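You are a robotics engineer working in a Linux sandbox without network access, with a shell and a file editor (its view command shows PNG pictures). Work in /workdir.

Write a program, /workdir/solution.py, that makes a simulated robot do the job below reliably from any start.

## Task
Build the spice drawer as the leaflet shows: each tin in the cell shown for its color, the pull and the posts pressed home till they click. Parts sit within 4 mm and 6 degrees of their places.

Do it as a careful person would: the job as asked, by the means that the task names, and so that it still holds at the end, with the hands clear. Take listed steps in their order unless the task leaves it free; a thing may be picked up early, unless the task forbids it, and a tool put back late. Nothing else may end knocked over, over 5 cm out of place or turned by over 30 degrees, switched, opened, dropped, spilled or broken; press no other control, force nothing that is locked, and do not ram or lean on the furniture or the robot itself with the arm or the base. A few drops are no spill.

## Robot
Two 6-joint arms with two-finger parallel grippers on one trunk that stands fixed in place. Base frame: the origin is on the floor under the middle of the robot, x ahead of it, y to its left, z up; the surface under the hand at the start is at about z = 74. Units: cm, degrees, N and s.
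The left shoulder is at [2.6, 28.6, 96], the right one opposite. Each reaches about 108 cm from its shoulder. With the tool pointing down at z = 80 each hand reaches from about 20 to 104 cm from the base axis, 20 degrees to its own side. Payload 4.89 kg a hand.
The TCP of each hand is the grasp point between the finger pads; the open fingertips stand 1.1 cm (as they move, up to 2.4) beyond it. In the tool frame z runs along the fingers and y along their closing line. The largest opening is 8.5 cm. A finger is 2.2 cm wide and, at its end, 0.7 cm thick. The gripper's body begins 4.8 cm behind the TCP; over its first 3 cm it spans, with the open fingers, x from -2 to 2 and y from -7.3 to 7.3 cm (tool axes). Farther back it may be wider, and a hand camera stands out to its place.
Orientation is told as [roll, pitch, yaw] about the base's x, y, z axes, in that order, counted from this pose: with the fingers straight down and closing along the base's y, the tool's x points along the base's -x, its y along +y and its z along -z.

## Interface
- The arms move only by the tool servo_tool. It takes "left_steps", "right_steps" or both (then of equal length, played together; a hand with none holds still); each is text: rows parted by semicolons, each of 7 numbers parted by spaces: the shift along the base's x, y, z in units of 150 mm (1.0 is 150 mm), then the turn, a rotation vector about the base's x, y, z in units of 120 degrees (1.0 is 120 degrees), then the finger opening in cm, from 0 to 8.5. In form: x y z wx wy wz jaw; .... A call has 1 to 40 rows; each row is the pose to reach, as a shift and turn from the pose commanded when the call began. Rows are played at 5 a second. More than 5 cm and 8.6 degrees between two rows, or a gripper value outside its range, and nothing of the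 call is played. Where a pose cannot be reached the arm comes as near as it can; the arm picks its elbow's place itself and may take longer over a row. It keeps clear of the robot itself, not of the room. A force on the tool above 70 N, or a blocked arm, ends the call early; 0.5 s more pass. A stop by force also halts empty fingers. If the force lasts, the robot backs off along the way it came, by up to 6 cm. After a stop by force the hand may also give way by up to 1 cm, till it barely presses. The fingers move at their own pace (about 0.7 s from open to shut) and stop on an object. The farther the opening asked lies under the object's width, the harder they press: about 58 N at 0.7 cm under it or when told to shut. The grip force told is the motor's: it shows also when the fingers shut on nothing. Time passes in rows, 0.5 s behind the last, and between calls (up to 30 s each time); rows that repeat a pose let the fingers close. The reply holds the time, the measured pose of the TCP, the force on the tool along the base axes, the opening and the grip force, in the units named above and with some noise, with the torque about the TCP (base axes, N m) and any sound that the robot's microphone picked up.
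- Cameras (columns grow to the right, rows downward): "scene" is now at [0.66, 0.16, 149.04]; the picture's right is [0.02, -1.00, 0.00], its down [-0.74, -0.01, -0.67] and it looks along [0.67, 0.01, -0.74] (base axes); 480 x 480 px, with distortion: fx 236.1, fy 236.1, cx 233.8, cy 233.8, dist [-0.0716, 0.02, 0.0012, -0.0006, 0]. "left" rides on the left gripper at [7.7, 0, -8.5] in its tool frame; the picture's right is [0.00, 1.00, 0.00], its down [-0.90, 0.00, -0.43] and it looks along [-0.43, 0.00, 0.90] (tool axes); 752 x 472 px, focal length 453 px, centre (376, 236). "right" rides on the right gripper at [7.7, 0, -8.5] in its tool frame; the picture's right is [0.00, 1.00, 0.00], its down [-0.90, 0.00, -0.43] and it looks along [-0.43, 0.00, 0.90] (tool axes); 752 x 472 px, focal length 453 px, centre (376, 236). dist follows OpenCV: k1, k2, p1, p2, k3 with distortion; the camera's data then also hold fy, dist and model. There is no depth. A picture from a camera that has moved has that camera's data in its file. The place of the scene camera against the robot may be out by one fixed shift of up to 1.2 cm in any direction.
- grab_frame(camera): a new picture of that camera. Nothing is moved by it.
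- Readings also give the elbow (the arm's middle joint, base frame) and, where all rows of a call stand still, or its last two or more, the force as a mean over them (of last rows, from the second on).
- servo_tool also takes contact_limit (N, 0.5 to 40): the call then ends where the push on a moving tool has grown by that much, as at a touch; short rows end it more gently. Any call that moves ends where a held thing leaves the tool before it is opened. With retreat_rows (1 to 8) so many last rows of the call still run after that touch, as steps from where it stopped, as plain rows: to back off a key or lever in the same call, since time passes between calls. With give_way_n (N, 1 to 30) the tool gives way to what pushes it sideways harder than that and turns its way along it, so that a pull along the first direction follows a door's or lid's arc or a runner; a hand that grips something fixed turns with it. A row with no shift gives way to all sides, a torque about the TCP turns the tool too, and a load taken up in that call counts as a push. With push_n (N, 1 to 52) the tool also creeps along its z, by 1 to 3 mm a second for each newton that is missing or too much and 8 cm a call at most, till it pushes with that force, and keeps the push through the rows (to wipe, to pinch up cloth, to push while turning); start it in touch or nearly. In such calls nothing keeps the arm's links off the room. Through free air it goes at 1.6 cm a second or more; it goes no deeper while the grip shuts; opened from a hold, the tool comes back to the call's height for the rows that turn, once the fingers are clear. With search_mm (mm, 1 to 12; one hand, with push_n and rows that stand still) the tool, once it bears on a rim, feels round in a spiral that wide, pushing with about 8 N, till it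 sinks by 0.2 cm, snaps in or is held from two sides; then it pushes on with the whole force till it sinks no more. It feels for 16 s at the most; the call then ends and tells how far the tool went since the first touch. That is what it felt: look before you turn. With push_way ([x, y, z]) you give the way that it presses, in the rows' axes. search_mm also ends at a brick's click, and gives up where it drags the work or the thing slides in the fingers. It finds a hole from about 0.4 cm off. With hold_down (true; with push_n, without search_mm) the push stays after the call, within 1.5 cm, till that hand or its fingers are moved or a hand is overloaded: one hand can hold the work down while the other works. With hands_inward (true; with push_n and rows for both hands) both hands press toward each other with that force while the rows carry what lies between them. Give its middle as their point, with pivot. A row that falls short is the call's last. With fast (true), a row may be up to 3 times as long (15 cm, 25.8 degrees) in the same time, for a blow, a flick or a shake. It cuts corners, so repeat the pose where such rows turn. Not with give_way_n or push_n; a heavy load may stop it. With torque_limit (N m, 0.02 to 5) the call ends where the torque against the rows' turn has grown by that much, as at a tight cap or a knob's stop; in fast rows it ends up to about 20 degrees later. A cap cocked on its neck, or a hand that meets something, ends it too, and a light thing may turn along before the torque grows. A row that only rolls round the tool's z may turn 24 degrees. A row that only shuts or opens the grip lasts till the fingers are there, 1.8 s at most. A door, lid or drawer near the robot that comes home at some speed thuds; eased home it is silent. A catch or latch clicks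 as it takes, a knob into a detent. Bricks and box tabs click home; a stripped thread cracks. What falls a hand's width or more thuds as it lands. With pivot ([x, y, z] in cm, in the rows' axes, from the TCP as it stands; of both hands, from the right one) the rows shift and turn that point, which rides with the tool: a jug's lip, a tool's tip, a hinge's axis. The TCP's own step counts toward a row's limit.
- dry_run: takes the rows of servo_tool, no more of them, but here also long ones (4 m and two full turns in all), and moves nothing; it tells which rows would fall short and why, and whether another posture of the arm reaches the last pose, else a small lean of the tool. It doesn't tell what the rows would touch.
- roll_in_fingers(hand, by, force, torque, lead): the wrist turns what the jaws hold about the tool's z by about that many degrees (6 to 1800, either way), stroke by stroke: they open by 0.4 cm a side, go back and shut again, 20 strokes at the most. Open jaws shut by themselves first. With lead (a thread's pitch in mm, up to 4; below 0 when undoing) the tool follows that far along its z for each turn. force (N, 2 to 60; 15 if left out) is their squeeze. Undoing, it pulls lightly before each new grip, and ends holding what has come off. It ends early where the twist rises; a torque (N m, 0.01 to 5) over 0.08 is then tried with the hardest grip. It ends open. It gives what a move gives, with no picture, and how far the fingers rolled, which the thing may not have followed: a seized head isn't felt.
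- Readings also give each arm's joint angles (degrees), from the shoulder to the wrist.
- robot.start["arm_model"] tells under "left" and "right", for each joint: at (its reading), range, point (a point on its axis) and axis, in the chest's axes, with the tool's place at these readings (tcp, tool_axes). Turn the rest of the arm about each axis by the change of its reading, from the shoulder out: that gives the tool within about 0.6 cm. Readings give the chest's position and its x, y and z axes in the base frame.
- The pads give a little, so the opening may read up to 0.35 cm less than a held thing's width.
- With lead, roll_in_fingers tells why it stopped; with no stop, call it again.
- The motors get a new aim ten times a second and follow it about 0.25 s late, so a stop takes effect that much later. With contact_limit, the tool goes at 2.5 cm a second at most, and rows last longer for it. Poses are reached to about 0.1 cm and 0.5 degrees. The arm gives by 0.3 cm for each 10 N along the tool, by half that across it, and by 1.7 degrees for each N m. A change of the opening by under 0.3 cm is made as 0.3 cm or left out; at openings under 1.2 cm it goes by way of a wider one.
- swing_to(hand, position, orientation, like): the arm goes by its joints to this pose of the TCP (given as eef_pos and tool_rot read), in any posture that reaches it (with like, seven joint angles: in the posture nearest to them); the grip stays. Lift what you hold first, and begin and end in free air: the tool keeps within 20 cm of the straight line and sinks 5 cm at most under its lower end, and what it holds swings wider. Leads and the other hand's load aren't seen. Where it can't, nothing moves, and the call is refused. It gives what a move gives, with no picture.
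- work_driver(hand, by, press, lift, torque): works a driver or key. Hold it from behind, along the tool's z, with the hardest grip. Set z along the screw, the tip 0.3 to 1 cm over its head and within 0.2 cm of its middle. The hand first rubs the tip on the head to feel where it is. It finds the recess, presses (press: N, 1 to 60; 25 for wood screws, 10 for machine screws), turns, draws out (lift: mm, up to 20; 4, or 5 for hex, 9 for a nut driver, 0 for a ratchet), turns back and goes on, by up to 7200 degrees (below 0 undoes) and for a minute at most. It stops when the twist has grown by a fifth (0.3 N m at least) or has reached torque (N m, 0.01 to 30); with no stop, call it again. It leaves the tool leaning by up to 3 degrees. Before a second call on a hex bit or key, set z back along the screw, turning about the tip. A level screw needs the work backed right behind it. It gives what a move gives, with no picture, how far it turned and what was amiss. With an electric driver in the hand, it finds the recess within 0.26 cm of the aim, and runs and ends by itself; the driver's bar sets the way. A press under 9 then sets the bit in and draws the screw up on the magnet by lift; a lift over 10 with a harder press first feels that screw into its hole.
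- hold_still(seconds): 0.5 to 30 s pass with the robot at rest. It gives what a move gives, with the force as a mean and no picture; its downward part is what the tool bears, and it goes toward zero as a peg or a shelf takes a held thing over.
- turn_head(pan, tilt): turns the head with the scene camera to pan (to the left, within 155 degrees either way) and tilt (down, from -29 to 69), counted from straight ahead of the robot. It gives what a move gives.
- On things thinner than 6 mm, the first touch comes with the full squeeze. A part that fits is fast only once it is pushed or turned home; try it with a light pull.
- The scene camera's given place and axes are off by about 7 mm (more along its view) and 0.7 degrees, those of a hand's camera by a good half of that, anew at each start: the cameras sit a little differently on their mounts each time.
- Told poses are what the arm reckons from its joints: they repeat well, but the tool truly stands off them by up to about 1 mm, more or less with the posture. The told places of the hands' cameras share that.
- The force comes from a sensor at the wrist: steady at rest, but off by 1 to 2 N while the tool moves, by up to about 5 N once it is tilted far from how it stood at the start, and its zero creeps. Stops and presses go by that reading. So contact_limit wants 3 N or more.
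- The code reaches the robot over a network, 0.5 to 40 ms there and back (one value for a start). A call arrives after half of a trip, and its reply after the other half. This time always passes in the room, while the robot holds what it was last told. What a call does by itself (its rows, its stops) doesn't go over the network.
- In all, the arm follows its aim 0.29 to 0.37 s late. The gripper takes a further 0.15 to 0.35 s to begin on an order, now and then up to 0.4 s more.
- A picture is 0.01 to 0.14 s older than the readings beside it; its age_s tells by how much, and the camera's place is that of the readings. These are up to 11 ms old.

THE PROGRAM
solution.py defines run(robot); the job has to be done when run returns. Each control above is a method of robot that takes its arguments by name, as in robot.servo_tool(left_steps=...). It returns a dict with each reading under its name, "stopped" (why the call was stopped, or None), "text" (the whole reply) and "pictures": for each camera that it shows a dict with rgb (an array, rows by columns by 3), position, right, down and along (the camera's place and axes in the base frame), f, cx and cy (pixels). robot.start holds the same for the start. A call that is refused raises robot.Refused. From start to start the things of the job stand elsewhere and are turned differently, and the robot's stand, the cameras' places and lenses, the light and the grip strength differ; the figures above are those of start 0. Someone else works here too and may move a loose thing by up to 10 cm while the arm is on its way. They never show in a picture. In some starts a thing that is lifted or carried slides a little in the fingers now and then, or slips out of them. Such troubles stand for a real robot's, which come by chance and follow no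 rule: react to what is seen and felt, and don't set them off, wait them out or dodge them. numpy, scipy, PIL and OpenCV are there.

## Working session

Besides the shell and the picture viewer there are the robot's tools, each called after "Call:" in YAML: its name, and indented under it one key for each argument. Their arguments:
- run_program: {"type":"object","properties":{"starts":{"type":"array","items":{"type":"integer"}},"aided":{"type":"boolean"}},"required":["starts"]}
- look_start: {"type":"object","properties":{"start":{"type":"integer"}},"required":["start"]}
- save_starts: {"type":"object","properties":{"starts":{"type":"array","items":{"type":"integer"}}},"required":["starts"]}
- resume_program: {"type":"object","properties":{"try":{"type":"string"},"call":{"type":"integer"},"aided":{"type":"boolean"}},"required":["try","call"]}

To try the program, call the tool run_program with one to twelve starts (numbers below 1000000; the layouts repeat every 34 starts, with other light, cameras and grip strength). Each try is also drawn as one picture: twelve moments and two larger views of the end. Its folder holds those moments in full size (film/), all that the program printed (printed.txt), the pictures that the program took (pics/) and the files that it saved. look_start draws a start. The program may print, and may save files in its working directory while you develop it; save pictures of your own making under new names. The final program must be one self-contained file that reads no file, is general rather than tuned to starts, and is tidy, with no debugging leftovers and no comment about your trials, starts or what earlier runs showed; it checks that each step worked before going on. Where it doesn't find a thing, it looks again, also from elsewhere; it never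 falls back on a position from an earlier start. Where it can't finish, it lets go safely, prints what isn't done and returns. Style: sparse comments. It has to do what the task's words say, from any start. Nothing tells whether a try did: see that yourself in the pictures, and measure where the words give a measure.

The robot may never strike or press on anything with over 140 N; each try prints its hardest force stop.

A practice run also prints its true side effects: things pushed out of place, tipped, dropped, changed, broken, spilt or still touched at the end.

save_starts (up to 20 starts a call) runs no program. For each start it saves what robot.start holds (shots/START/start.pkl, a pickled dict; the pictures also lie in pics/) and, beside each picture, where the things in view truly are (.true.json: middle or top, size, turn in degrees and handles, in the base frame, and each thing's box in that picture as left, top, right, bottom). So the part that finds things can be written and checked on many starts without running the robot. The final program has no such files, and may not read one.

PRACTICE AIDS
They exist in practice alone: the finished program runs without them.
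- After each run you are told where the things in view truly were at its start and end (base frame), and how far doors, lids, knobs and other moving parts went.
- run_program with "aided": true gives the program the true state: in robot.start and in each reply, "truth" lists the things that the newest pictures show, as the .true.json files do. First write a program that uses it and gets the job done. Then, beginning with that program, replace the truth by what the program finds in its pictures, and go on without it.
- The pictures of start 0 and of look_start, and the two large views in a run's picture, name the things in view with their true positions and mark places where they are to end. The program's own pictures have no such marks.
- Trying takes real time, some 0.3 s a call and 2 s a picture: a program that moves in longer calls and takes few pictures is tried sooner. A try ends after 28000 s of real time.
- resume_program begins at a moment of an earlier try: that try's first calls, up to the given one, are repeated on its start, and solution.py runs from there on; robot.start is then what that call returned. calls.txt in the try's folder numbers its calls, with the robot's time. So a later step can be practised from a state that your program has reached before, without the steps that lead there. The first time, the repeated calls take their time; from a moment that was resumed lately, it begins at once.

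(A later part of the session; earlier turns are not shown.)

```bash
cd /workdir && cat src/30_vision.py
```

```text
# ---------------------------------------------------------------- cameras

MOUNT = pose((7.69, 0, -8.47), 90, 0, -25.5)


def camera_pose(picture):
    u, _, v = np.linalg.svd(np.array([picture["right"], picture["down"], picture["along"]]).T)
    T = pose(picture["position"])
    T[:3, :3] = u @ v
    return T


def find_table(picture):
    """The pose of the green table top in a picture of the scene camera."""
    log = np.log(cv2.GaussianBlur(picture["rgb"].astype(np.float32), (0, 0), 1.0) + 6)
    green = log[..., 1] - 0.8 * log[..., 0] - 0.2 * log[..., 2]
    green = np.clip(green - np.median(green), -0.02, 0.12)
    grid = np.stack(np.broadcast_arrays(np.arange(20.0, 150)[:, None], np.arange(-110.0, 110), TABLE_Z), -1)
    k1, k2, p1, p2, k3 = picture["dist"]
    best = (-np.inf, None)
    for yaw in range(-80, 81):
        seen = apply(inv(camera_pose(picture)) @ pose(yaw=yaw), grid)
        x, y = np.moveaxis(seen[..., :2] / np.maximum(seen[..., 2:], 1), -1, 0)
        r2 = x * x + y * y
        gain = 1 + k1 * r2 + k2 * r2 ** 2 + k3 * r2 ** 3
        u = (x * gain + 2 * p1 * x * y + p2 * (r2 + 2 * x * x)) * picture["f"] + picture["cx"] - 0.5
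        v = (y * gain + p1 * (r2 + 2 * y * y) + 2 * p2 * x * y) * picture["fy"] + picture["cy"] - 0.5
        flat = cv2.remap(green, u.astype(np.float32), v.astype(np.float32), cv2.INTER_LINEAR)
        inner, top, outer = (cv2.boxFilter(flat, -1, (121 + d, 71 + d), normalize=False, borderType=cv2.BORDER_CONSTANT)
                             for d in (-12, 0, 12))
        score = 4.25 * top - 2 * inner - 2 * outer
        if score.max() > best[0]:
            best = score.max(), pose(yaw=yaw) @ pose(grid[np.unravel_index(score.argmax(), score.shape)])
    return best[1]


class Camera:
    """A hand's camera: the bias of its told pose against the tool's, and a correction (shift, turn, focal length in %)."""

    def __init__(self, start, name):
        model = start["arm_model"][name]
        hand = pose(np.add(start["chest position"], model["tcp"]))
        hand[:3, :3] = Rotation.from_matrix(np.transpose(model["tool_axes"])).as_matrix()
        self.name, self.error, self.tone = name, np.zeros(7), None
        told, eye = camera_pose(start["pictures"][name]), hand @ MOUNT
        self.bias_turn, self.bias_shift = eye[:3, :3] @ told[:3, :3].T, eye[:3, 3] - told[:3, 3]

    def hand(self, picture):
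        eye = shifted(camera_pose(picture), self.bias_shift)
        eye[:3, :3] = self.bias_turn @ eye[:3, :3]
        return eye @ inv(MOUNT)


def finger_blocks(jaw):
    tip, half = fingertip(jaw), jaw / 2
    return [block((-x, x), (s * (half + a), s * (half + b)), (tip - c, tip - d)) for s in (1, -1)
            for x, a, b, c, d in ((1.3, -0.1, 1.1, 2.0, -0.2), (1.3, -0.1, 1.8, 4.5, 0.8), (1.7, 0.0, 4.5, 7.5, 3.0))]


class View:
    """A picture of a hand's camera."""

    def __init__(self, picture, camera, jaw):
        self.camera, self.fingers = camera, finger_blocks(jaw)
        self.hand = camera.hand(picture)
        self.image = cv2.GaussianBlur(picture["rgb"].astype(np.float32), (0, 0), 0.8)
        self.told_focal, self.centre = picture["f"], np.array([picture["cx"], picture["cy"]]) - 0.5
        self.size = np.array(self.image.shape[1::-1])
        self.tone = camera.tone

    @property
    def eye(self):
        return self.hand @ MOUNT @ twist(self.camera.error)

    @property
    def focal(self):
        return self.told_focal * (1 + self.camera.error[6] / 100)

    def project(self, points):
        seen = apply(inv(self.eye), points)
        return seen[..., :2] / np.maximum(seen[..., 2:], 0.5) * self.focal + self.centre

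    def at(self, pixels, image=None):
        grid = pixels.astype(np.float32).reshape(len(pixels), -1, 2)
        values = cv2.remap(self.image if image is None else image, grid, None, cv2.INTER_LINEAR)
        return values.reshape(pixels.shape[:-1] + values.shape[2:])

    def mask(self):
        """1 where the fingers leave the picture free."""
        free = np.pad(np.ones(self.size[::-1] - 12, np.float32), 6)
        for solid in self.fingers:
            corners = solid[:3] + (solid[3:6] + 0.2) * list(itertools.product((1, -1), repeat=3))
            cv2.fillConvexPoly(free, cv2.convexHull(self.project(apply(self.hand, corners)).astype(np.int32)), 0)
        return free

    def shows(self, points, around=()):
        pixels = self.project(points)
        seen = np.all((pixels > 5) & (pixels < self.size - 6), axis=1)
        seen[seen] = ~Solids([(self.hand, self.fingers), *around]).hides(self.eye[:3, 3], points[seen])
        return seen


def pixel_moves(view, T, points, directions):
    """How far a part's points move along these picture directions with its pose and the camera's correction."""
    relative = inv(view.eye) @ T
    seen = apply(relative, points)
    radial = np.sum(directions * seen[:, :2], axis=1) / seen[:, 2]
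    push = np.c_[directions, -radial] * view.focal / seen[:, 2:]
    local = push @ relative[:3, :3]
    return np.c_[local, np.radians(np.cross(points, local)), -push, -np.radians(np.cross(seen, push)), radial * view.focal / 100]


class Edges:
    """A shape's visible edges in a view: how they move with its pose, and the contrast found across them."""

    def __init__(self, view, shape, T, around, reach=np.zeros(6)):
        edges = shape.outline(apply(inv(T), view.eye[:3, 3]))
        ends = view.project(apply(T, edges))
        keep = np.linalg.norm(ends[:, 1] - ends[:, 0], axis=1) > 2
        keep[keep] = view.shows(apply(T, edges[keep].mean(1)), [(T, shape.solids), *around])
        self.points, ends = edges[keep].mean(1), ends[keep]
        along = ends[:, 1] - ends[:, 0]
        normal = along[:, ::-1] * (-1, 1) / np.linalg.norm(along, axis=1, keepdims=True)
        self.moves = pixel_moves(view, T, self.points, normal)[:, :6]
        self.span = int(min(90, 7 + (np.abs(self.moves) @ reach).max(initial=0)))
        self.offsets = np.arange(-self.span, self.span + 0.1, 0.5)
        self.slope = self.strength = np.zeros((0, len(self.offsets)), np.float32)
        self.pixels = view.project(apply(T, self.points))
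        if len(ends):
            spots = ends[:, None, 0] + along[:, None] * np.linspace(0.12, 0.88, 7)[:, None]
            across = np.arange(-self.span - 1, self.span + 1.1, 0.5)[:, None]
            pixels = spots[:, :, None] + normal[:, None, None] * across
            colours = view.at(np.clip(pixels, 0, view.size - 1)).mean(1)
            self.slope = np.linalg.norm(colours[:, 4:] - colours[:, :-4], axis=2)
            sharp = np.maximum(self.slope - cv2.blur(self.slope, (17, 1)), 0)
            self.strength = sharp ** 2 / (sharp ** 2 + (1.5 + 0.03 * colours[:, 2:-2].mean(2)) ** 2)

    def peaks(self, within):
        """The offset of the nearest strong edge, and how much it counts."""
        slope = self.slope
        top = (slope[:, 1:-1] >= slope[:, :-2]) & (slope[:, 1:-1] > slope[:, 2:])
        worth = top * self.strength[:, 1:-1] * slope[:, 1:-1] ** 0.5 * np.exp(-(self.offsets[1:-1] / within) ** 2)
        rows, k = np.arange(len(slope)), worth.argmax(1) + 1
        a, b, c = slope[rows, k - 1], slope[rows, k], slope[rows, k + 1]
        offset = self.offsets[k] + 0.25 * np.clip((a - c) / np.minimum(a - 2 * b + c, -1e-6), -1, 1)
        return offset, self.strength[rows, k] * top[rows, k - 1] * (np.abs(offset) < 2 * within)

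    def match(self):
        offset, weight = self.peaks(1.2)
        return weight * np.exp(-(offset / 1.2) ** 2)


def best_shift(sets, reach, start):
    """The change of pose within reach that lays the most edges on contrast, by a beam search.

    The edges were taken with the change start already made.
    """
    span = max(e.span for e in sets)
    strength = np.concatenate([np.pad(e.strength, ((0, 0), (2 * (span - e.span) + 1,) * 2)) for e in sets])
    moves = np.concatenate([e.moves for e in sets])
    scaled = moves * reach
    weights = np.sum(scaled @ np.linalg.inv(scaled.T @ scaled + 10 * np.eye(6)) * scaled, axis=1)
    weights = np.clip(weights / max(weights.mean(), 1e-9), 0.5, 5)
    thin = slice(None, None, len(moves) // 500 + 1)
    strength, moves, weights = strength[thin], moves[thin], weights[thin]
    gain, half, cells = (weights @ moves ** 4 / weights.sum()) ** 0.25, reach.copy(), np.zeros((1, 6))
    while True:
        k = np.argmax(half * gain)
        done = half[k] * gain[k] < 0.5
        if not done:
            half[k] /= 2
            cells = np.r_[cells - half[k] * np.eye(6)[k], cells + half[k] * np.eye(6)[k]]
        if done or len(cells) > 2000:
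            width = 2 * int(1.2 * np.linalg.norm(half * gain)) + 1
            wide = cv2.blur(cv2.dilate(strength, np.ones((1, width), np.uint8)), (width, 1))
            wide[:, [0, -1]] = 0
            index = np.clip(2 * ((cells - start) @ moves.T + span) + 1.5, 0, wide.shape[1] - 1).astype(int)
            score = wide[np.arange(len(moves)), index] @ weights
            score *= 1 - 0.04 * np.sum((cells / np.maximum(reach, 1e-6)) ** 2, axis=1)
            cells = cells[np.argsort(-score)[:1000]]
        if done:
            return cells[0]


def solve(moves, offsets, weights, mean, spread, scale):
    """Robust least squares with a prior; gives the step and its covariance."""
    step, prior = np.zeros(len(mean)), 1 / np.maximum(spread, 1e-6) ** 2
    for width in (3 * scale, 2 * scale, scale, scale):
        w = weights / (1 + ((offsets - moves @ step) / width) ** 2) / 0.6 ** 2
        covariance = np.linalg.inv((moves.T * w) @ moves + np.diag(prior))
        step = covariance @ ((moves.T * w) @ offsets + prior * mean)
    return step, covariance


class Fit:
    """A shape's pose in some views, searched within reach (shifts and turns in its own frame) of a guess."""

    def __init__(self, shape, guess, views, reach, around=(), spread=None):
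        reach = np.array(reach, float)
        spread = reach if spread is None else np.array(spread, float)
        self.pose, self.quality, self.seen, self.doubt = guess, 0.0, 0, spread
        self.match, total = np.zeros(0), np.zeros(6)
        for _ in range(2):
            sets = [Edges(v, shape, guess @ twist(total), around, reach + np.abs(total)) for v in views]
            views = [v for v, e in zip(views, sets) if len(e.points)]
            if sum(len(e.points) for e in sets) < 6:
                return
            total = best_shift(sets, reach, total)
        for within in (2.5, 1.8, 1.4, 0):
            self.pose = guess @ twist(total)
            sets = [Edges(v, shape, self.pose, around) for v in views]
            if within:
                offsets, weights = np.concatenate([e.peaks(within) for e in sets], axis=1)
                step, covariance = solve(np.concatenate([e.moves for e in sets]), offsets, weights, -total, spread, within / 3)
                total = total + step
        self.match = np.concatenate([e.match() for e in sets])
        self.seen, self.quality = len(self.match), self.match.sum() / max(len(self.match), 1)
        self.doubt = np.sqrt(np.diag(covariance))


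def calibrate(camera, box, views, around):
    """Corrects the camera from views of the box out of several directions; gives the box's pose and the views used."""
    spread = np.array([3, 3, 0.15, 0.03, 0.03, 5, 0.4, 0.4, 0.8, 0.5, 0.5, 0.5, 0.6])
    level = box
    for reach in ((2.0, 2.0, 2.4, 0.8, 0.8, 3), (0.6, 0.6, 0.4, 0.2, 0.2, 1)):
        fits = [(v, Fit(BOX, box, [v], reach, around)) for v in views]
        found = [(v, Edges(v, BOX, f.pose, around)) for v, f in fits if f.seen > 100 and f.quality > 0.55]
        for _ in range(3 if found else 0):
            rows = []
            for view, edges in found:
                off = edges.pixels - view.project(apply(box, edges.points))
                for axis in np.eye(2):
                    moves = pixel_moves(view, box, edges.points, np.tile(axis, (len(off), 1)))
                    rows.append(np.c_[moves, off @ axis, np.full(len(off), 0.1)])
            rows = np.concatenate(rows)
            mean = -np.r_[untwist(inv(level) @ box), camera.error]
            step = solve(rows[:, :13], rows[:, 13], rows[:, 14], mean, spread, 2.0)[0]
            box, camera.error = box @ twist(step), camera.error + step[6:]
    return box, [v for v, _ in found]


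# ---------------------------------------------------------------- finding things

# Mean and spread of log(R / G), log(B / G) and log(G), counted from the table's colour.
COLOURS = {"red": ((1.4, 0.0, -0.4), (0.4, 0.16, 0.8)), "yellow": ((0.48, -1.12, 0.65), (0.13, 0.3, 0.6)),
           "blue": ((-0.34, 0.68, 0.0), (0.18, 0.24, 0.8)), "green": ((-0.35, -0.55, 0.1), (0.16, 0.22, 0.8)),
           "metal": ((0.23, 0.08, 1.0), (0.09, 0.09, 0.7)), "black": ((0.17, 0.18, -1.7), (0.25, 0.25, 0.6)),
           "wood": ((0.34, -0.17, 0.75), (0.12, 0.12, 0.6)), "walnut": ((0.63, -0.22, -0.55), (0.15, 0.15, 0.7)),
           "cherry": ((0.57, -0.4, 0.0), (0.13, 0.15, 0.65)), "white": ((0.21, 0.06, 0.75), (0.08, 0.09, 0.6)),
           "gold": ((0.56, -1.2, -0.15), (0.14, 0.28, 0.7))}


def tones(rgb):
    log = np.log(rgb + 4)
    return np.stack([log[..., 0] - log[..., 1], log[..., 2] - log[..., 1], log[..., 1]], -1)


def table_tone(view, table):
    spots = apply(table, [(x, y, 0) for x in range(-33, 34, 2) for y in range(-58, 59, 2)])
    found = tones(view.at(view.project(spots[view.shows(spots)])[:, None])[:, 0])
    return np.median(found[found[:, 0] <= np.quantile(found[:, 0], 0.45)], axis=0)


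def likeness(view, colour, rgb):
    """How much these pixels of a view look like the colour, with the table's green as the measure of the light."""
    mean, spread = np.array(COLOURS[colour], np.float32)
    return np.exp(-0.25 * np.sum(((tones(rgb) - view.tone - mean) / spread) ** 2, axis=-1))


@lru_cache(maxsize=None)
def top_face(shape):
    """Points on a shape's top face and just beside it."""
    solids = Solids([(np.eye(4), shape.solids)])
    xs, ys = (np.linspace(-h - 0.9, h + 0.9, 2 * int(h / 0.3) + 7) for h in shape.high[:2])
    points = np.array([(x, y, -0.1 if shape is not FRONT else -0.35) for x in xs for y in ys])
    away = solids.distance(points)
    pick = np.random.default_rng(0).permutation
    return pick(points[away < -0.04])[:40], pick(points[(away > 0.55) & (away < 0.95)])[:50]


def scan(shape, views, area, half, count):
    """The likeliest poses of an upright shape within a rectangle, by the edges and the colour of its top."""
    cell, bins = 0.3, 12
    pad = int(np.linalg.norm(shape.high[:2]) / cell) + 8
    xs, ys = (np.arange(-pad - int(h / cell), pad + int(h / cell) + 1) * cell for h in half)
    plane = raised(area, TABLE_Z + shape.top - area[2, 3])
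    grid = apply(plane, np.stack(np.broadcast_arrays(xs[:, None], ys, 0), -1))
    edges, colour = np.zeros((bins, *grid.shape[:2]), np.float32), np.zeros(grid.shape[:2], np.float32)
    hull, weight = np.ones_like(colour), np.full_like(colour, 0.15)
    for view in views:
        pixels = view.project(grid)
        valid = view.at(pixels, view.mask()) > 0.99
        if not valid.any():
            continue
        flat = view.at(pixels, cv2.GaussianBlur(view.image, (0, 0), 1.0))
        like, flat = likeness(view, shape.colour, flat), np.log(flat + 12)
        dx, dy = cv2.Sobel(flat, -1, 0, 1, scale=0.125), cv2.Sobel(flat, -1, 1, 0, scale=0.125)
        xx, xy, yy = (dx * dx).sum(2), (dx * dy).sum(2), (dy * dy).sum(2)
        size = (xx + yy) / (xx + yy + 0.12 ** 2) * valid
        angle = 0.5 * np.arctan2(2 * xy, xx - yy)
        for k in range(bins):
            edges[k] += size * np.cos(angle - k * np.pi / bins) ** 8
        colour += like * valid
        hull = np.where(valid, np.minimum(hull, like), hull)
        weight += valid
    edges = np.array([cv2.GaussianBlur(e / weight, (0, 0), 0.6) for e in edges])
    colour, hull = colour / weight, hull * (weight > 1)
    rim = shape.edges[np.all(shape.edges[..., 2] > -0.35, axis=1) & (np.abs(np.diff(shape.edges[..., 2])[:, 0]) < 0.01)]
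    rim = rim[::len(rim) // 70 + 1]
    along = np.arctan2(*(rim[:, 1] - rim[:, 0]).T[1::-1])
    inside, beside = top_face(shape)

    def total(maps, points, turn):
        index = np.rint(apply(turn, points)[:, :2] / cell).astype(int) + pad
        return sum(m[i:i + len(xs) - 2 * pad, j:j + len(ys) - 2 * pad] for m, (i, j) in zip(maps, index)) / len(points)

    best, yaws = np.full((len(xs) - 2 * pad, len(ys) - 2 * pad), -np.inf, np.float32), 0
    for yaw in np.arange(0, 180 if shape.period else 1, 2.5):
        turn = pose(yaw=yaw)
        facing = np.rint((along + np.radians(yaw + 90)) / np.pi * bins).astype(int) % bins
        score = (1.5 * total((edges[k] for k in facing), rim.mean(1), turn) + total(itertools.repeat(colour), inside, turn)
                 - total(itertools.repeat(hull), beside, turn))
        best, yaws = np.maximum(best, score), np.where(score > best, yaw, yaws)
    i, j = np.nonzero(best == cv2.dilate(best, np.ones((11, 11), np.uint8)))
    order = np.argsort(-best[i, j])[:count]
    return [(plane @ pose((xs[a + pad], ys[b + pad], 0), yaws[a, b]), best[a, b]) for a, b in zip(i[order], j[order])]


def colour_share(shape, T, views, around):
    points, found = apply(T, top_face(shape)[0]), [np.zeros(3)]
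    for view in views:
        seen = points[view.shows(points, around)]
        if len(seen):
            found.append(likeness(view, shape.colour, view.at(view.project(seen)[:, None])[:, 0]))
    return np.concatenate(found).mean()


def which_way(shape, T, views, around):
    """Of a pose and its half turn, the one that the shape's one-sided edges speak for, and how clearly."""
    middles = shape.edges.mean(1)
    votes = []
    for turned in (T, T @ pose(yaw=180)):
        vote = 0.0
        for view in views:
            edges = Edges(view, shape, turned, around)
            alone = np.linalg.norm(edges.points[:, None] - middles * (-1, -1, 1), axis=2).min(1) > 0.12
            vote += np.sum(edges.match()[alone] - 0.35)
        votes.append(vote)
    return T @ pose(yaw=180 * np.argmax(votes)), abs(votes[0] - votes[1])


def find(shape, count, views, area, half, others):
    """Up to count poses of a shape that lie apart from the other things and from each other."""
    around, found = [(t.pose, t.shape.solids) for t in others], []
    for guess, score in scan(shape, views, area, half, 2 * count + 4):
        fit = Fit(shape, guess, views, (0.8, 0.8, 0, 0, 0, 3 * bool(shape.period)), around)
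        colour = colour_share(shape, fit.pose, views, around)
        if fit.quality > 0.22 and colour > 0.12 and fit.quality + colour > 0.7:
            found.append((score + 1.5 * fit.quality + colour, fit.pose))
    poses = []
    for _, T in sorted(found, key=lambda f: -f[0]):
        footing = apply(T, top_face(shape)[0] * (1, 1, 0)) * (1, 1, 0) + (0, 0, TABLE_Z + 1.2)
        taken = around + [(P, [block((-x, x), (-y - 1, y + 1), (-shape.top, 0))]) for P in poses for x, y, _ in [shape.high]]
        if len(poses) < count and Solids(taken).distance(footing).min() > 0.2:
            poses.append(T)
    return poses


def find_leaflet(views, table, around):
    guesses = [table @ pose((x, y, LEAFLET.top), yaw) for x in (6, 10, 14, 18) for y in range(-15, 16, 6) for yaw in (-5, 5)]
    fits = [Fit(LEAFLET, T, views, (2.5, 3.5, 0.2, 0, 0, 5), around) for T in guesses]
    best = max(fits, key=lambda f: f.quality * min(f.seen, 100))
    return best.pose if best.quality > 0.4 else None


def read_plan(view, leaflet):
    """The cell of each tin in the leaflet's view from above, or None if that isn't plain."""
    fit = Fit(PLAN, leaflet, [view], (0.6, 0.6, 0.2, 0, 0, 0))
    spots = np.array([[on_sheet(10.52 + 0.274 * (x + u), 4.58 + 0.274 * (y + v)) for u in (-1, 0, 1) for v in (-1, 0, 1)]
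                      for x, y in CELLS])
    spots = apply(fit.pose, spots)
    if fit.quality < 0.6 or not view.shows(spots[:, 4]).all():
        return None
    found = tones(view.at(view.project(spots)).mean(1))
    red, blue, light = (found - np.median(found, axis=0)).T
    signs = {"red": red - np.abs(blue) / 2, "green": -red - np.maximum(blue, 0), "blue": blue,
             "yellow": light / 2 - blue - np.abs(red) / 2}
    plan = {colour: CELLS[np.argmax(sign)] for colour, sign in signs.items() if np.ptp(np.sort(sign)[-2:]) > 0.12}
    return plan if len(set(plan.values())) == 4 else None
```

```bash
cd /workdir && cat src/40_arm.py src/50_plan.py
```

```text
# ---------------------------------------------------------------- arms

UPPER_ARM, FOREARM, SHOULDER_OUT, WRIST_OUT, WRIST_LINK, HAND_LENGTH = 42.5, 39.2, 13.8, 13.4, 10.0, 24.2
WIDE = 8.5


def fingertip(jaw):
    """How far the fingertips stand beyond the TCP at this opening."""
    return 2.4 - 5.7 * (1 - np.sqrt(1 - ((jaw / 2 - 0.6) / 5.7) ** 2))


@lru_cache(maxsize=None)
def hand_spheres(jaw):
    """Spheres (x, y, z, radius) that fill the gripper, in the tool frame."""
    tip, half = fingertip(jaw), jaw / 2
    out = []
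    for s in (1, -1):
        out += [(x, s * (half + 0.35), tip - z, 0.35) for x in (-0.75, -0.25, 0.25, 0.75)
                for z in (0.35, 0.9, 1.5, 2.2, 3.0)]
        out += [(0, s * (half + 0.8), tip - z, 0.7) for z in (1.3, 2.0, 2.7)]
        out += [(x, s * (half + y), tip - z, 0.8) for x in (-0.6, 0.6)
                for y, z in ((1.0, 4.0), (2.1, 4.2), (3.1, 4.7))]
        knuckle, root = np.array([half + 3.0, tip - 4.8]), np.array([5.4, -7.5])
        for k in (0.25, 0.5, 0.75, 1.0):
            y, z = knuckle + k * (root - knuckle)
            out += [(0, s * y, z, 1.4), (0, s * (y - 2.4), z, 2.0)]
    out += [(0, 0, -z, 4.2) for z in (9.5, 12, 15, 18, 21, 24, 27)]
    out += [(8.2, 0, -9.3, 2.2), (5.5, 0, -10.5, 1.4), (-4.4, 0, -8.0, 1.8), (-4.4, 0, -10.0, 1.8)]
    return np.array(out)


class Arm:
    def __init__(self, robot, name):
        self.robot, self.name = robot, name
        self.side = 1 if name == "left" else -1
        self.base = np.add(robot.start["chest position"], robot.start["arm_model"][name]["point"][0])
        self.ranges = np.array(robot.start["arm_model"][name]["range"])[[0, 1, 3, 4, 5, 6]]
        self.camera = Camera(robot.start, name)
        self.read(robot.start)
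        self.jaw = WIDE

    def read(self, reply):
        roll, pitch, yaw = reply[self.name + "_tool_rot"]
        self.now = tool(reply[self.name + "_eef_pos"], yaw, pitch, roll)
        self.force = np.array(reply[self.name + "_contact_force"])
        self.torque = np.array(reply[self.name + "_wrist_torque"])
        self.width = reply[self.name + "_gripper_width"]
        self.stopped, self.text = reply["stopped"], reply["text"]

    def posture(self, T):
        """The arm at a tool pose: cm of stretch to spare, the tool's unwrapped yaw and the links as spheres."""
        along = T[:3, 2]
        wrist = T[:3, 3] - HAND_LENGTH * along - self.base
        radius = np.hypot(wrist[0], wrist[1])
        if radius < WRIST_OUT + 6:
            return None
        heading = np.arctan2(wrist[1], wrist[0]) + self.side * np.arcsin(WRIST_OUT / radius)
        ahead = np.array([np.cos(heading), np.sin(heading), 0])
        left = np.array([-ahead[1], ahead[0], 0])
        link = np.array([-along[2] * left[1], along[2] * left[0], along[0] * left[1] - along[1] * left[0]])
        if np.linalg.norm(link) < 0.3:
            return None
        link /= np.linalg.norm(link)
        end = wrist - WRIST_LINK * link
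        stretch = np.hypot(end @ ahead, end[2])
        spare = UPPER_ARM + FOREARM - stretch
        if spare < 0.2 or stretch < 14:
            return None
        elbow = np.arccos((stretch ** 2 - UPPER_ARM ** 2 - FOREARM ** 2) / (2 * UPPER_ARM * FOREARM))
        lift = np.arctan2(end @ ahead, end[2]) - np.arctan2(FOREARM * np.sin(elbow), UPPER_ARM + FOREARM * np.cos(elbow))
        spin = np.arctan2(-T[:3, 1] @ link, -T[:3, 0] @ link)
        joints = np.degrees([-self.side * heading, lift, elbow, lift + elbow + np.arctan2(link[2], link @ ahead),
                             np.arccos(self.side * along @ left), spin])
        if np.any(joints < self.ranges[:, 0] + 1) or np.any(joints > self.ranges[:, 1] - 3):
            return None
        yaw = angles(T @ DOWN)[0]
        yaw += 360 * round((np.degrees(heading + spin) - yaw) / 360)
        out = self.side * left
        bend = UPPER_ARM * (np.sin(lift) * ahead + np.array([0, 0, np.cos(lift)]))
        fore = end + (WRIST_OUT - 0.7) * out
        links = [(wrist, end - 2 * link, 4.3, 3), (end, fore + 1.7 * out, 4.3, 4), (fore, bend - 0.7 * out, 4.5, 8),
                 (bend + out, bend - (SHOULDER_OUT + 1) * out, 6, 3), (bend - SHOULDER_OUT * out, -SHOULDER_OUT * out, 6, 6)]
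        spheres = [(*(self.base + a + (b - a) * k / n), r) for a, b, r, n in links for k in range(n + 1)]
        return spare, yaw, np.array(spheres)

    def spheres(self):
        hand, posture = hand_spheres(self.jaw), self.posture(self.now)
        hand = np.c_[apply(self.now, hand[:, :3]), hand[:, 3]][hand[:, 3] > 0.5]
        return np.r_[hand, posture[2]] if posture else hand

    def line(self, A, B, step=4.0, turn=7.0):
        """Poses from A to B that turn the way the wrist can."""
        ends = []
        for T in (A, B):
            euler, posture = angles(T @ DOWN), self.posture(T)
            euler[0] = posture[1] if posture else np.nan
            ends.append(np.r_[T[:3, 3], euler])
        a, b = ends
        if np.isnan(a[3] + b[3]):
            a[3] = angles(A @ DOWN)[0]
            b[3] = a[3] + wrap(angles(B @ DOWN)[0] - a[3])
        d = b - a
        n = max(1, int(np.ceil(max(np.linalg.norm(d[:3]) / step, np.linalg.norm(d[3:]) / turn) - 1e-6)))
        return [tool((a + d * k / n)[:3], *(a + d * k / n)[3:]) for k in range(1, n + 1)]

    def rows(self, poses, jaw):
        out = []
        for T in poses:
            turn = Rotation.from_matrix(T[:3, :3] @ self.now[:3, :3].T).as_rotvec(degrees=True)
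            out.append(" ".join("%.6f" % v for v in (*(T[:3, 3] - self.now[:3, 3]) / 15, *turn / 120, jaw)))
        return {self.name + "_steps": "; ".join(out)}

    def play(self, poses, jaw=None, **options):
        """Plays the poses as rows; tells whether the last one was reached without a stop."""
        self.jaw = self.jaw if jaw is None else jaw
        while poses:
            far = [gap(self.now, T)[1] > 165 for T in poses[:40]] + [True]
            n = max(1, far.index(True))
            self.read(self.robot.servo_tool(**self.rows(poses[:n], self.jaw), **options))
            trace(self, poses[n - 1], options)  #dev
            distance, angle = gap(self.now, poses[n - 1])
            if self.stopped or distance > 0.6 or angle > 2.5:
                return False
            poses = poses[n:]
        return True

    def move(self, T, jaw=None, step=4.0, rest=0, **options):
        return self.play(self.line(self.now, T, step) + [T] * rest, jaw, **options)

    def grip(self, jaw):
        self.play([self.now] * 4, jaw)

    def look(self):
        view = View(self.robot.grab_frame(camera=self.name)["pictures"][self.name], self.camera, max(0.0, self.width))
        note_view(view)  #dev
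        return view

    def nudge(self, *shifts):
        """Goes through these shifts from the pose last commanded; gives the force and torque at rest."""
        self.play([shifted(self.now, by) for by in shifts + shifts[-1:] * 2])
        return np.r_[self.force, self.torque]

    def settle(self, goal):
        """Moves to the goal as nearly as the arm's steps of 0.1 cm and 0.5 degrees allow."""
        unit = np.repeat([0.1, 0.5], 3)
        for _ in range(3):
            wanted = np.r_[goal[:3, 3] - self.now[:3, 3], untwist(goal @ inv(self.now))[3:]]
            if np.all(np.abs(wanted) < 0.62 * unit):
                return
            turned = twist(np.rint(wanted / unit) * unit) @ shifted(self.now, -self.now[:3, 3])
            self.move(shifted(turned, self.now[:3, 3]), step=1, rest=1)

    def unload(self, force):
        """Comes up out of a push until the force on the tool is back at this one."""
        for _ in range(6):
            push = self.force[2] - force[2]
            if push < 3:
                return
            self.play([raised(self.now, max(0.1, push / 30))] * 2)
# ---------------------------------------------------------------- planning

CARRY_Z = 88.0
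LOOK_TILTS = [(pitch, roll) for pitch in (20, 10, 0, -12, -25, -40) for roll in (0, -12, 12, -25, 25, -38, 38)]


class Planner:
    """Judges poses of one arm, with the points of what it holds (tool frame), and finds ways between them."""

    def __init__(self, arm, other, walls, things, load=np.zeros((0, 3))):
        self.arm, self.walls, self.things = arm, Solids(walls), Solids(things)
        self.load = np.c_[load, np.zeros(len(load))]
        self.other = np.zeros((0, 4)) if other is None else other.spheres()

    def room(self, T, jaw):
        """The room left to walls and the other arm, and that to loose things."""
        posture = self.arm.posture(T)
        if posture is None:
            return -np.inf, -np.inf
        spare, _, links = posture
        hand = np.r_[hand_spheres(jaw), self.load]
        body = np.r_[np.c_[apply(T, hand[:, :3]), hand[:, 3]], links]
        points, radii = body[:, :3], body[:, 3]
        apart = np.linalg.norm(points[:, None] - self.other[:, :3], axis=2) - radii[:, None] - self.other[:, 3]
        fixed = min(spare - 1.0, (self.walls.distance(points) - radii).min(), apart.min(initial=np.inf) - 4)
        slack = np.where(radii > 1.5, 0.6, 0)
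        return fixed, (self.things.distance(points) - radii - slack).min()

    def free(self, T, jaw, margin=0.0):
        fixed, loose = self.room(T, jaw)
        return fixed >= 0 and loose >= margin

    def through(self, start, stops, jaw, least):
        path, at = [], start
        for stop in stops:
            if max(gap(at, stop)) > 0.05:
                path += self.arm.line(at, stop, 4.6, 8.0)
            at = stop
        for before, T in zip([start] + path, path):
            for k in (0.5, 1):
                if np.any(np.less(self.room(blend(before, T, k), jaw), least)):
                    return None
        return path or [at]

    def lowest(self, T, jaw):
        hand = np.r_[hand_spheres(jaw), self.load]
        return np.min(apply(T, hand[:, :3])[:, 2] - hand[:, 3])

    def route(self, start, goal, jaw, tries=200):
        """Poses from the start to the goal, over the top of all loose things where the arm reaches, or None."""
        ends = np.array([self.room(start, jaw), self.room(goal, jaw)])
        if ends[1, 0] < -0.3:
            return None
        if not np.isfinite(ends[0, 0]):
            return self.arm.line(start, goal)
        least = np.minimum(ends.min(0) - 0.15, (0, 2))
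        lifts = [max(0, CARRY_Z - self.lowest(T, jaw)) for T in (start, goal)]
        near = gap(start, goal)[0] < 8 and gap(start, goal)[1] < 25
        plans = [[]] * int(near) + [[raised(start, lifts[0] * k + more), raised(goal, lifts[1] * k + more)]
                               for k, more in ((1, 0), (1, 4), (0.5, 0), (1, 9))]
        random = np.random.default_rng(0)
        yaws = sorted(self.arm.posture(T)[1] for T in (start, goal))
        for k in range(tries):
            heading, reach = np.radians(random.uniform(-15, 70)) * -self.arm.side, random.uniform(45, 78)
            place = self.arm.base + reach * np.array([np.cos(heading), np.sin(heading), 0])
            if k % 3 < 2:
                place = (place + start[:3, 3] + goal[:3, 3]) / 3
            middle = tool((*place[:2], 90), random.uniform(yaws[0] - 15, yaws[1] + 15))
            middle = raised(middle, CARRY_Z - self.lowest(middle, jaw) + random.uniform(0, 3 + k / 15))
            up, down = (raised(T, lift * random.uniform(0, 1) ** 0.5) for T, lift in zip((start, goal), lifts))
            plans.append([up, middle, down])
        for stops in plans:
            path = all(self.arm.posture(T) for T in stops) and self.through(start, stops + [goal], jaw, least)
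            if path:
                return path
        return None

    def viewpoints(self, target, distance, yaw, sight=None, spread=(0, -25, 25, -55, 55, -90, 90, -130, 130)):
        """Free tool poses that aim the camera at the target, the best first; sight is the way to look along."""
        sight = (0, 0, -1) if sight is None else sight
        choices = []
        for turn, (pitch, roll) in itertools.product(spread, LOOK_TILTS):
            T = tool((0, 0, 0), yaw + turn, pitch, roll)
            eye = T @ MOUNT
            off = np.degrees(np.arccos(np.clip(eye[:3, 2] @ sight, -1, 1)))
            cost = off + 0.3 * abs(turn) + 0.5 * abs(pitch) + 0.3 * abs(roll)
            choices.append((cost, shifted(T, target - distance * eye[:3, 2] - eye[:3, 3])))
        return (T for _, T in sorted(choices, key=lambda c: c[0]) if self.free(T, WIDE, 2.5))


class Handling:
    """How a kind of part is taken and put in.

    width: between the pads. depth: of the fingertips under its top. entry: how far above its seat it first meets
    the drawer. marks: the points that must be on target then. offsets: of the grip along it, with their costs.
    """

    def __init__(self, width, depth, entry, marks, offsets, leans, turns, gaps=(0.8, 0.5), drops=(0,), click=False):
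        self.width, self.depth, self.entry, self.marks = width, depth, entry, np.array(marks, float)
        self.offsets, self.leans, self.turns, self.gaps, self.drops, self.click = offsets, leans, turns, gaps, drops, click

    def grips(self, is_round):
        """Tool poses in the part's frame, with their costs."""
        for (offset, cost), lean, yaw in itertools.product(self.offsets, self.leans, range(0, 360, 15 if is_round else 180)):
            grip = pose(yaw=yaw) @ tool((offset, 0, 1.0 - self.depth), 0, lean) @ pose((0, 0, 1.0 - fingertip(self.width)))
            yield cost + abs(lean) * (0.12 if lean > 0 else 0.16), grip


ANY_TURN = tuple(range(0, 360, 15))
HANDLING = {
    LONG: Handling(0.6, 2.5, 5.4, [(x, 0, -5.4) for x in (-13.1, 13.1)],
                   ((0, 0), (2.5, 0.7), (5, 1.5), (8.3, 3), (10, 4), (11.7, 6)), (0, 8, 15, 22, 30, 38, 46, 54, 60), (0, 180),
                   drops=(0, 1, 2)),
    SHORT: Handling(0.6, 2.4, 5.4, [(x, 0, -5.4) for x in (-9.8, 9.8)],
                    ((-5.5, 0), (0, 1.5), (5.8, 2.5)), (0, 10, -10, 20, -20, 30, 40), (0, 180)),
    FRONT: Handling(1.8, 3.4, 5.1, [(x, 0, -12) for x in (-7, 7)], ((0, 0),), (0, 10, -10, 20, -20, 30), (0,)),
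    PULL: Handling(3.8, 1.25, 1.7, [(x, 0, -1.8) for x in (-4.5, 4.5)], ((0, 0), (2, 2)), (0, 10, -10, 20, -20, 30, 40), (0,),
                   gaps=(1.0, 0.6), click=True),
    POST: Handling(1.4, 3.3, 1.4, [(0, 0, -6.2)], ((0, 0),), (0, 8, -8, 16, -16, 24, -24, 32, -32), ANY_TURN,
                   gaps=(0.7, 0.45), click=True),
    RAIL: Handling(1.4, 1.3, 1.2, [(x, 0, -1) for x in (-11, 11)], ((-4.4, 0), (0, 3), (4.4, 4)), (0, 10, -10, 20, -20, 30), (0, 180),
                   gaps=(0.6, 0.4)),
    **{tin: Handling(5.6, 1.9, 5.4, [(0, 0, -7.8)], ((0, 0),), (0, 10, -10, 20, -20, 30, -30, 40), ANY_TURN,
                     gaps=(1.1, 0.6), drops=(0, 0.6)) for tin in TINS.values()}}
```

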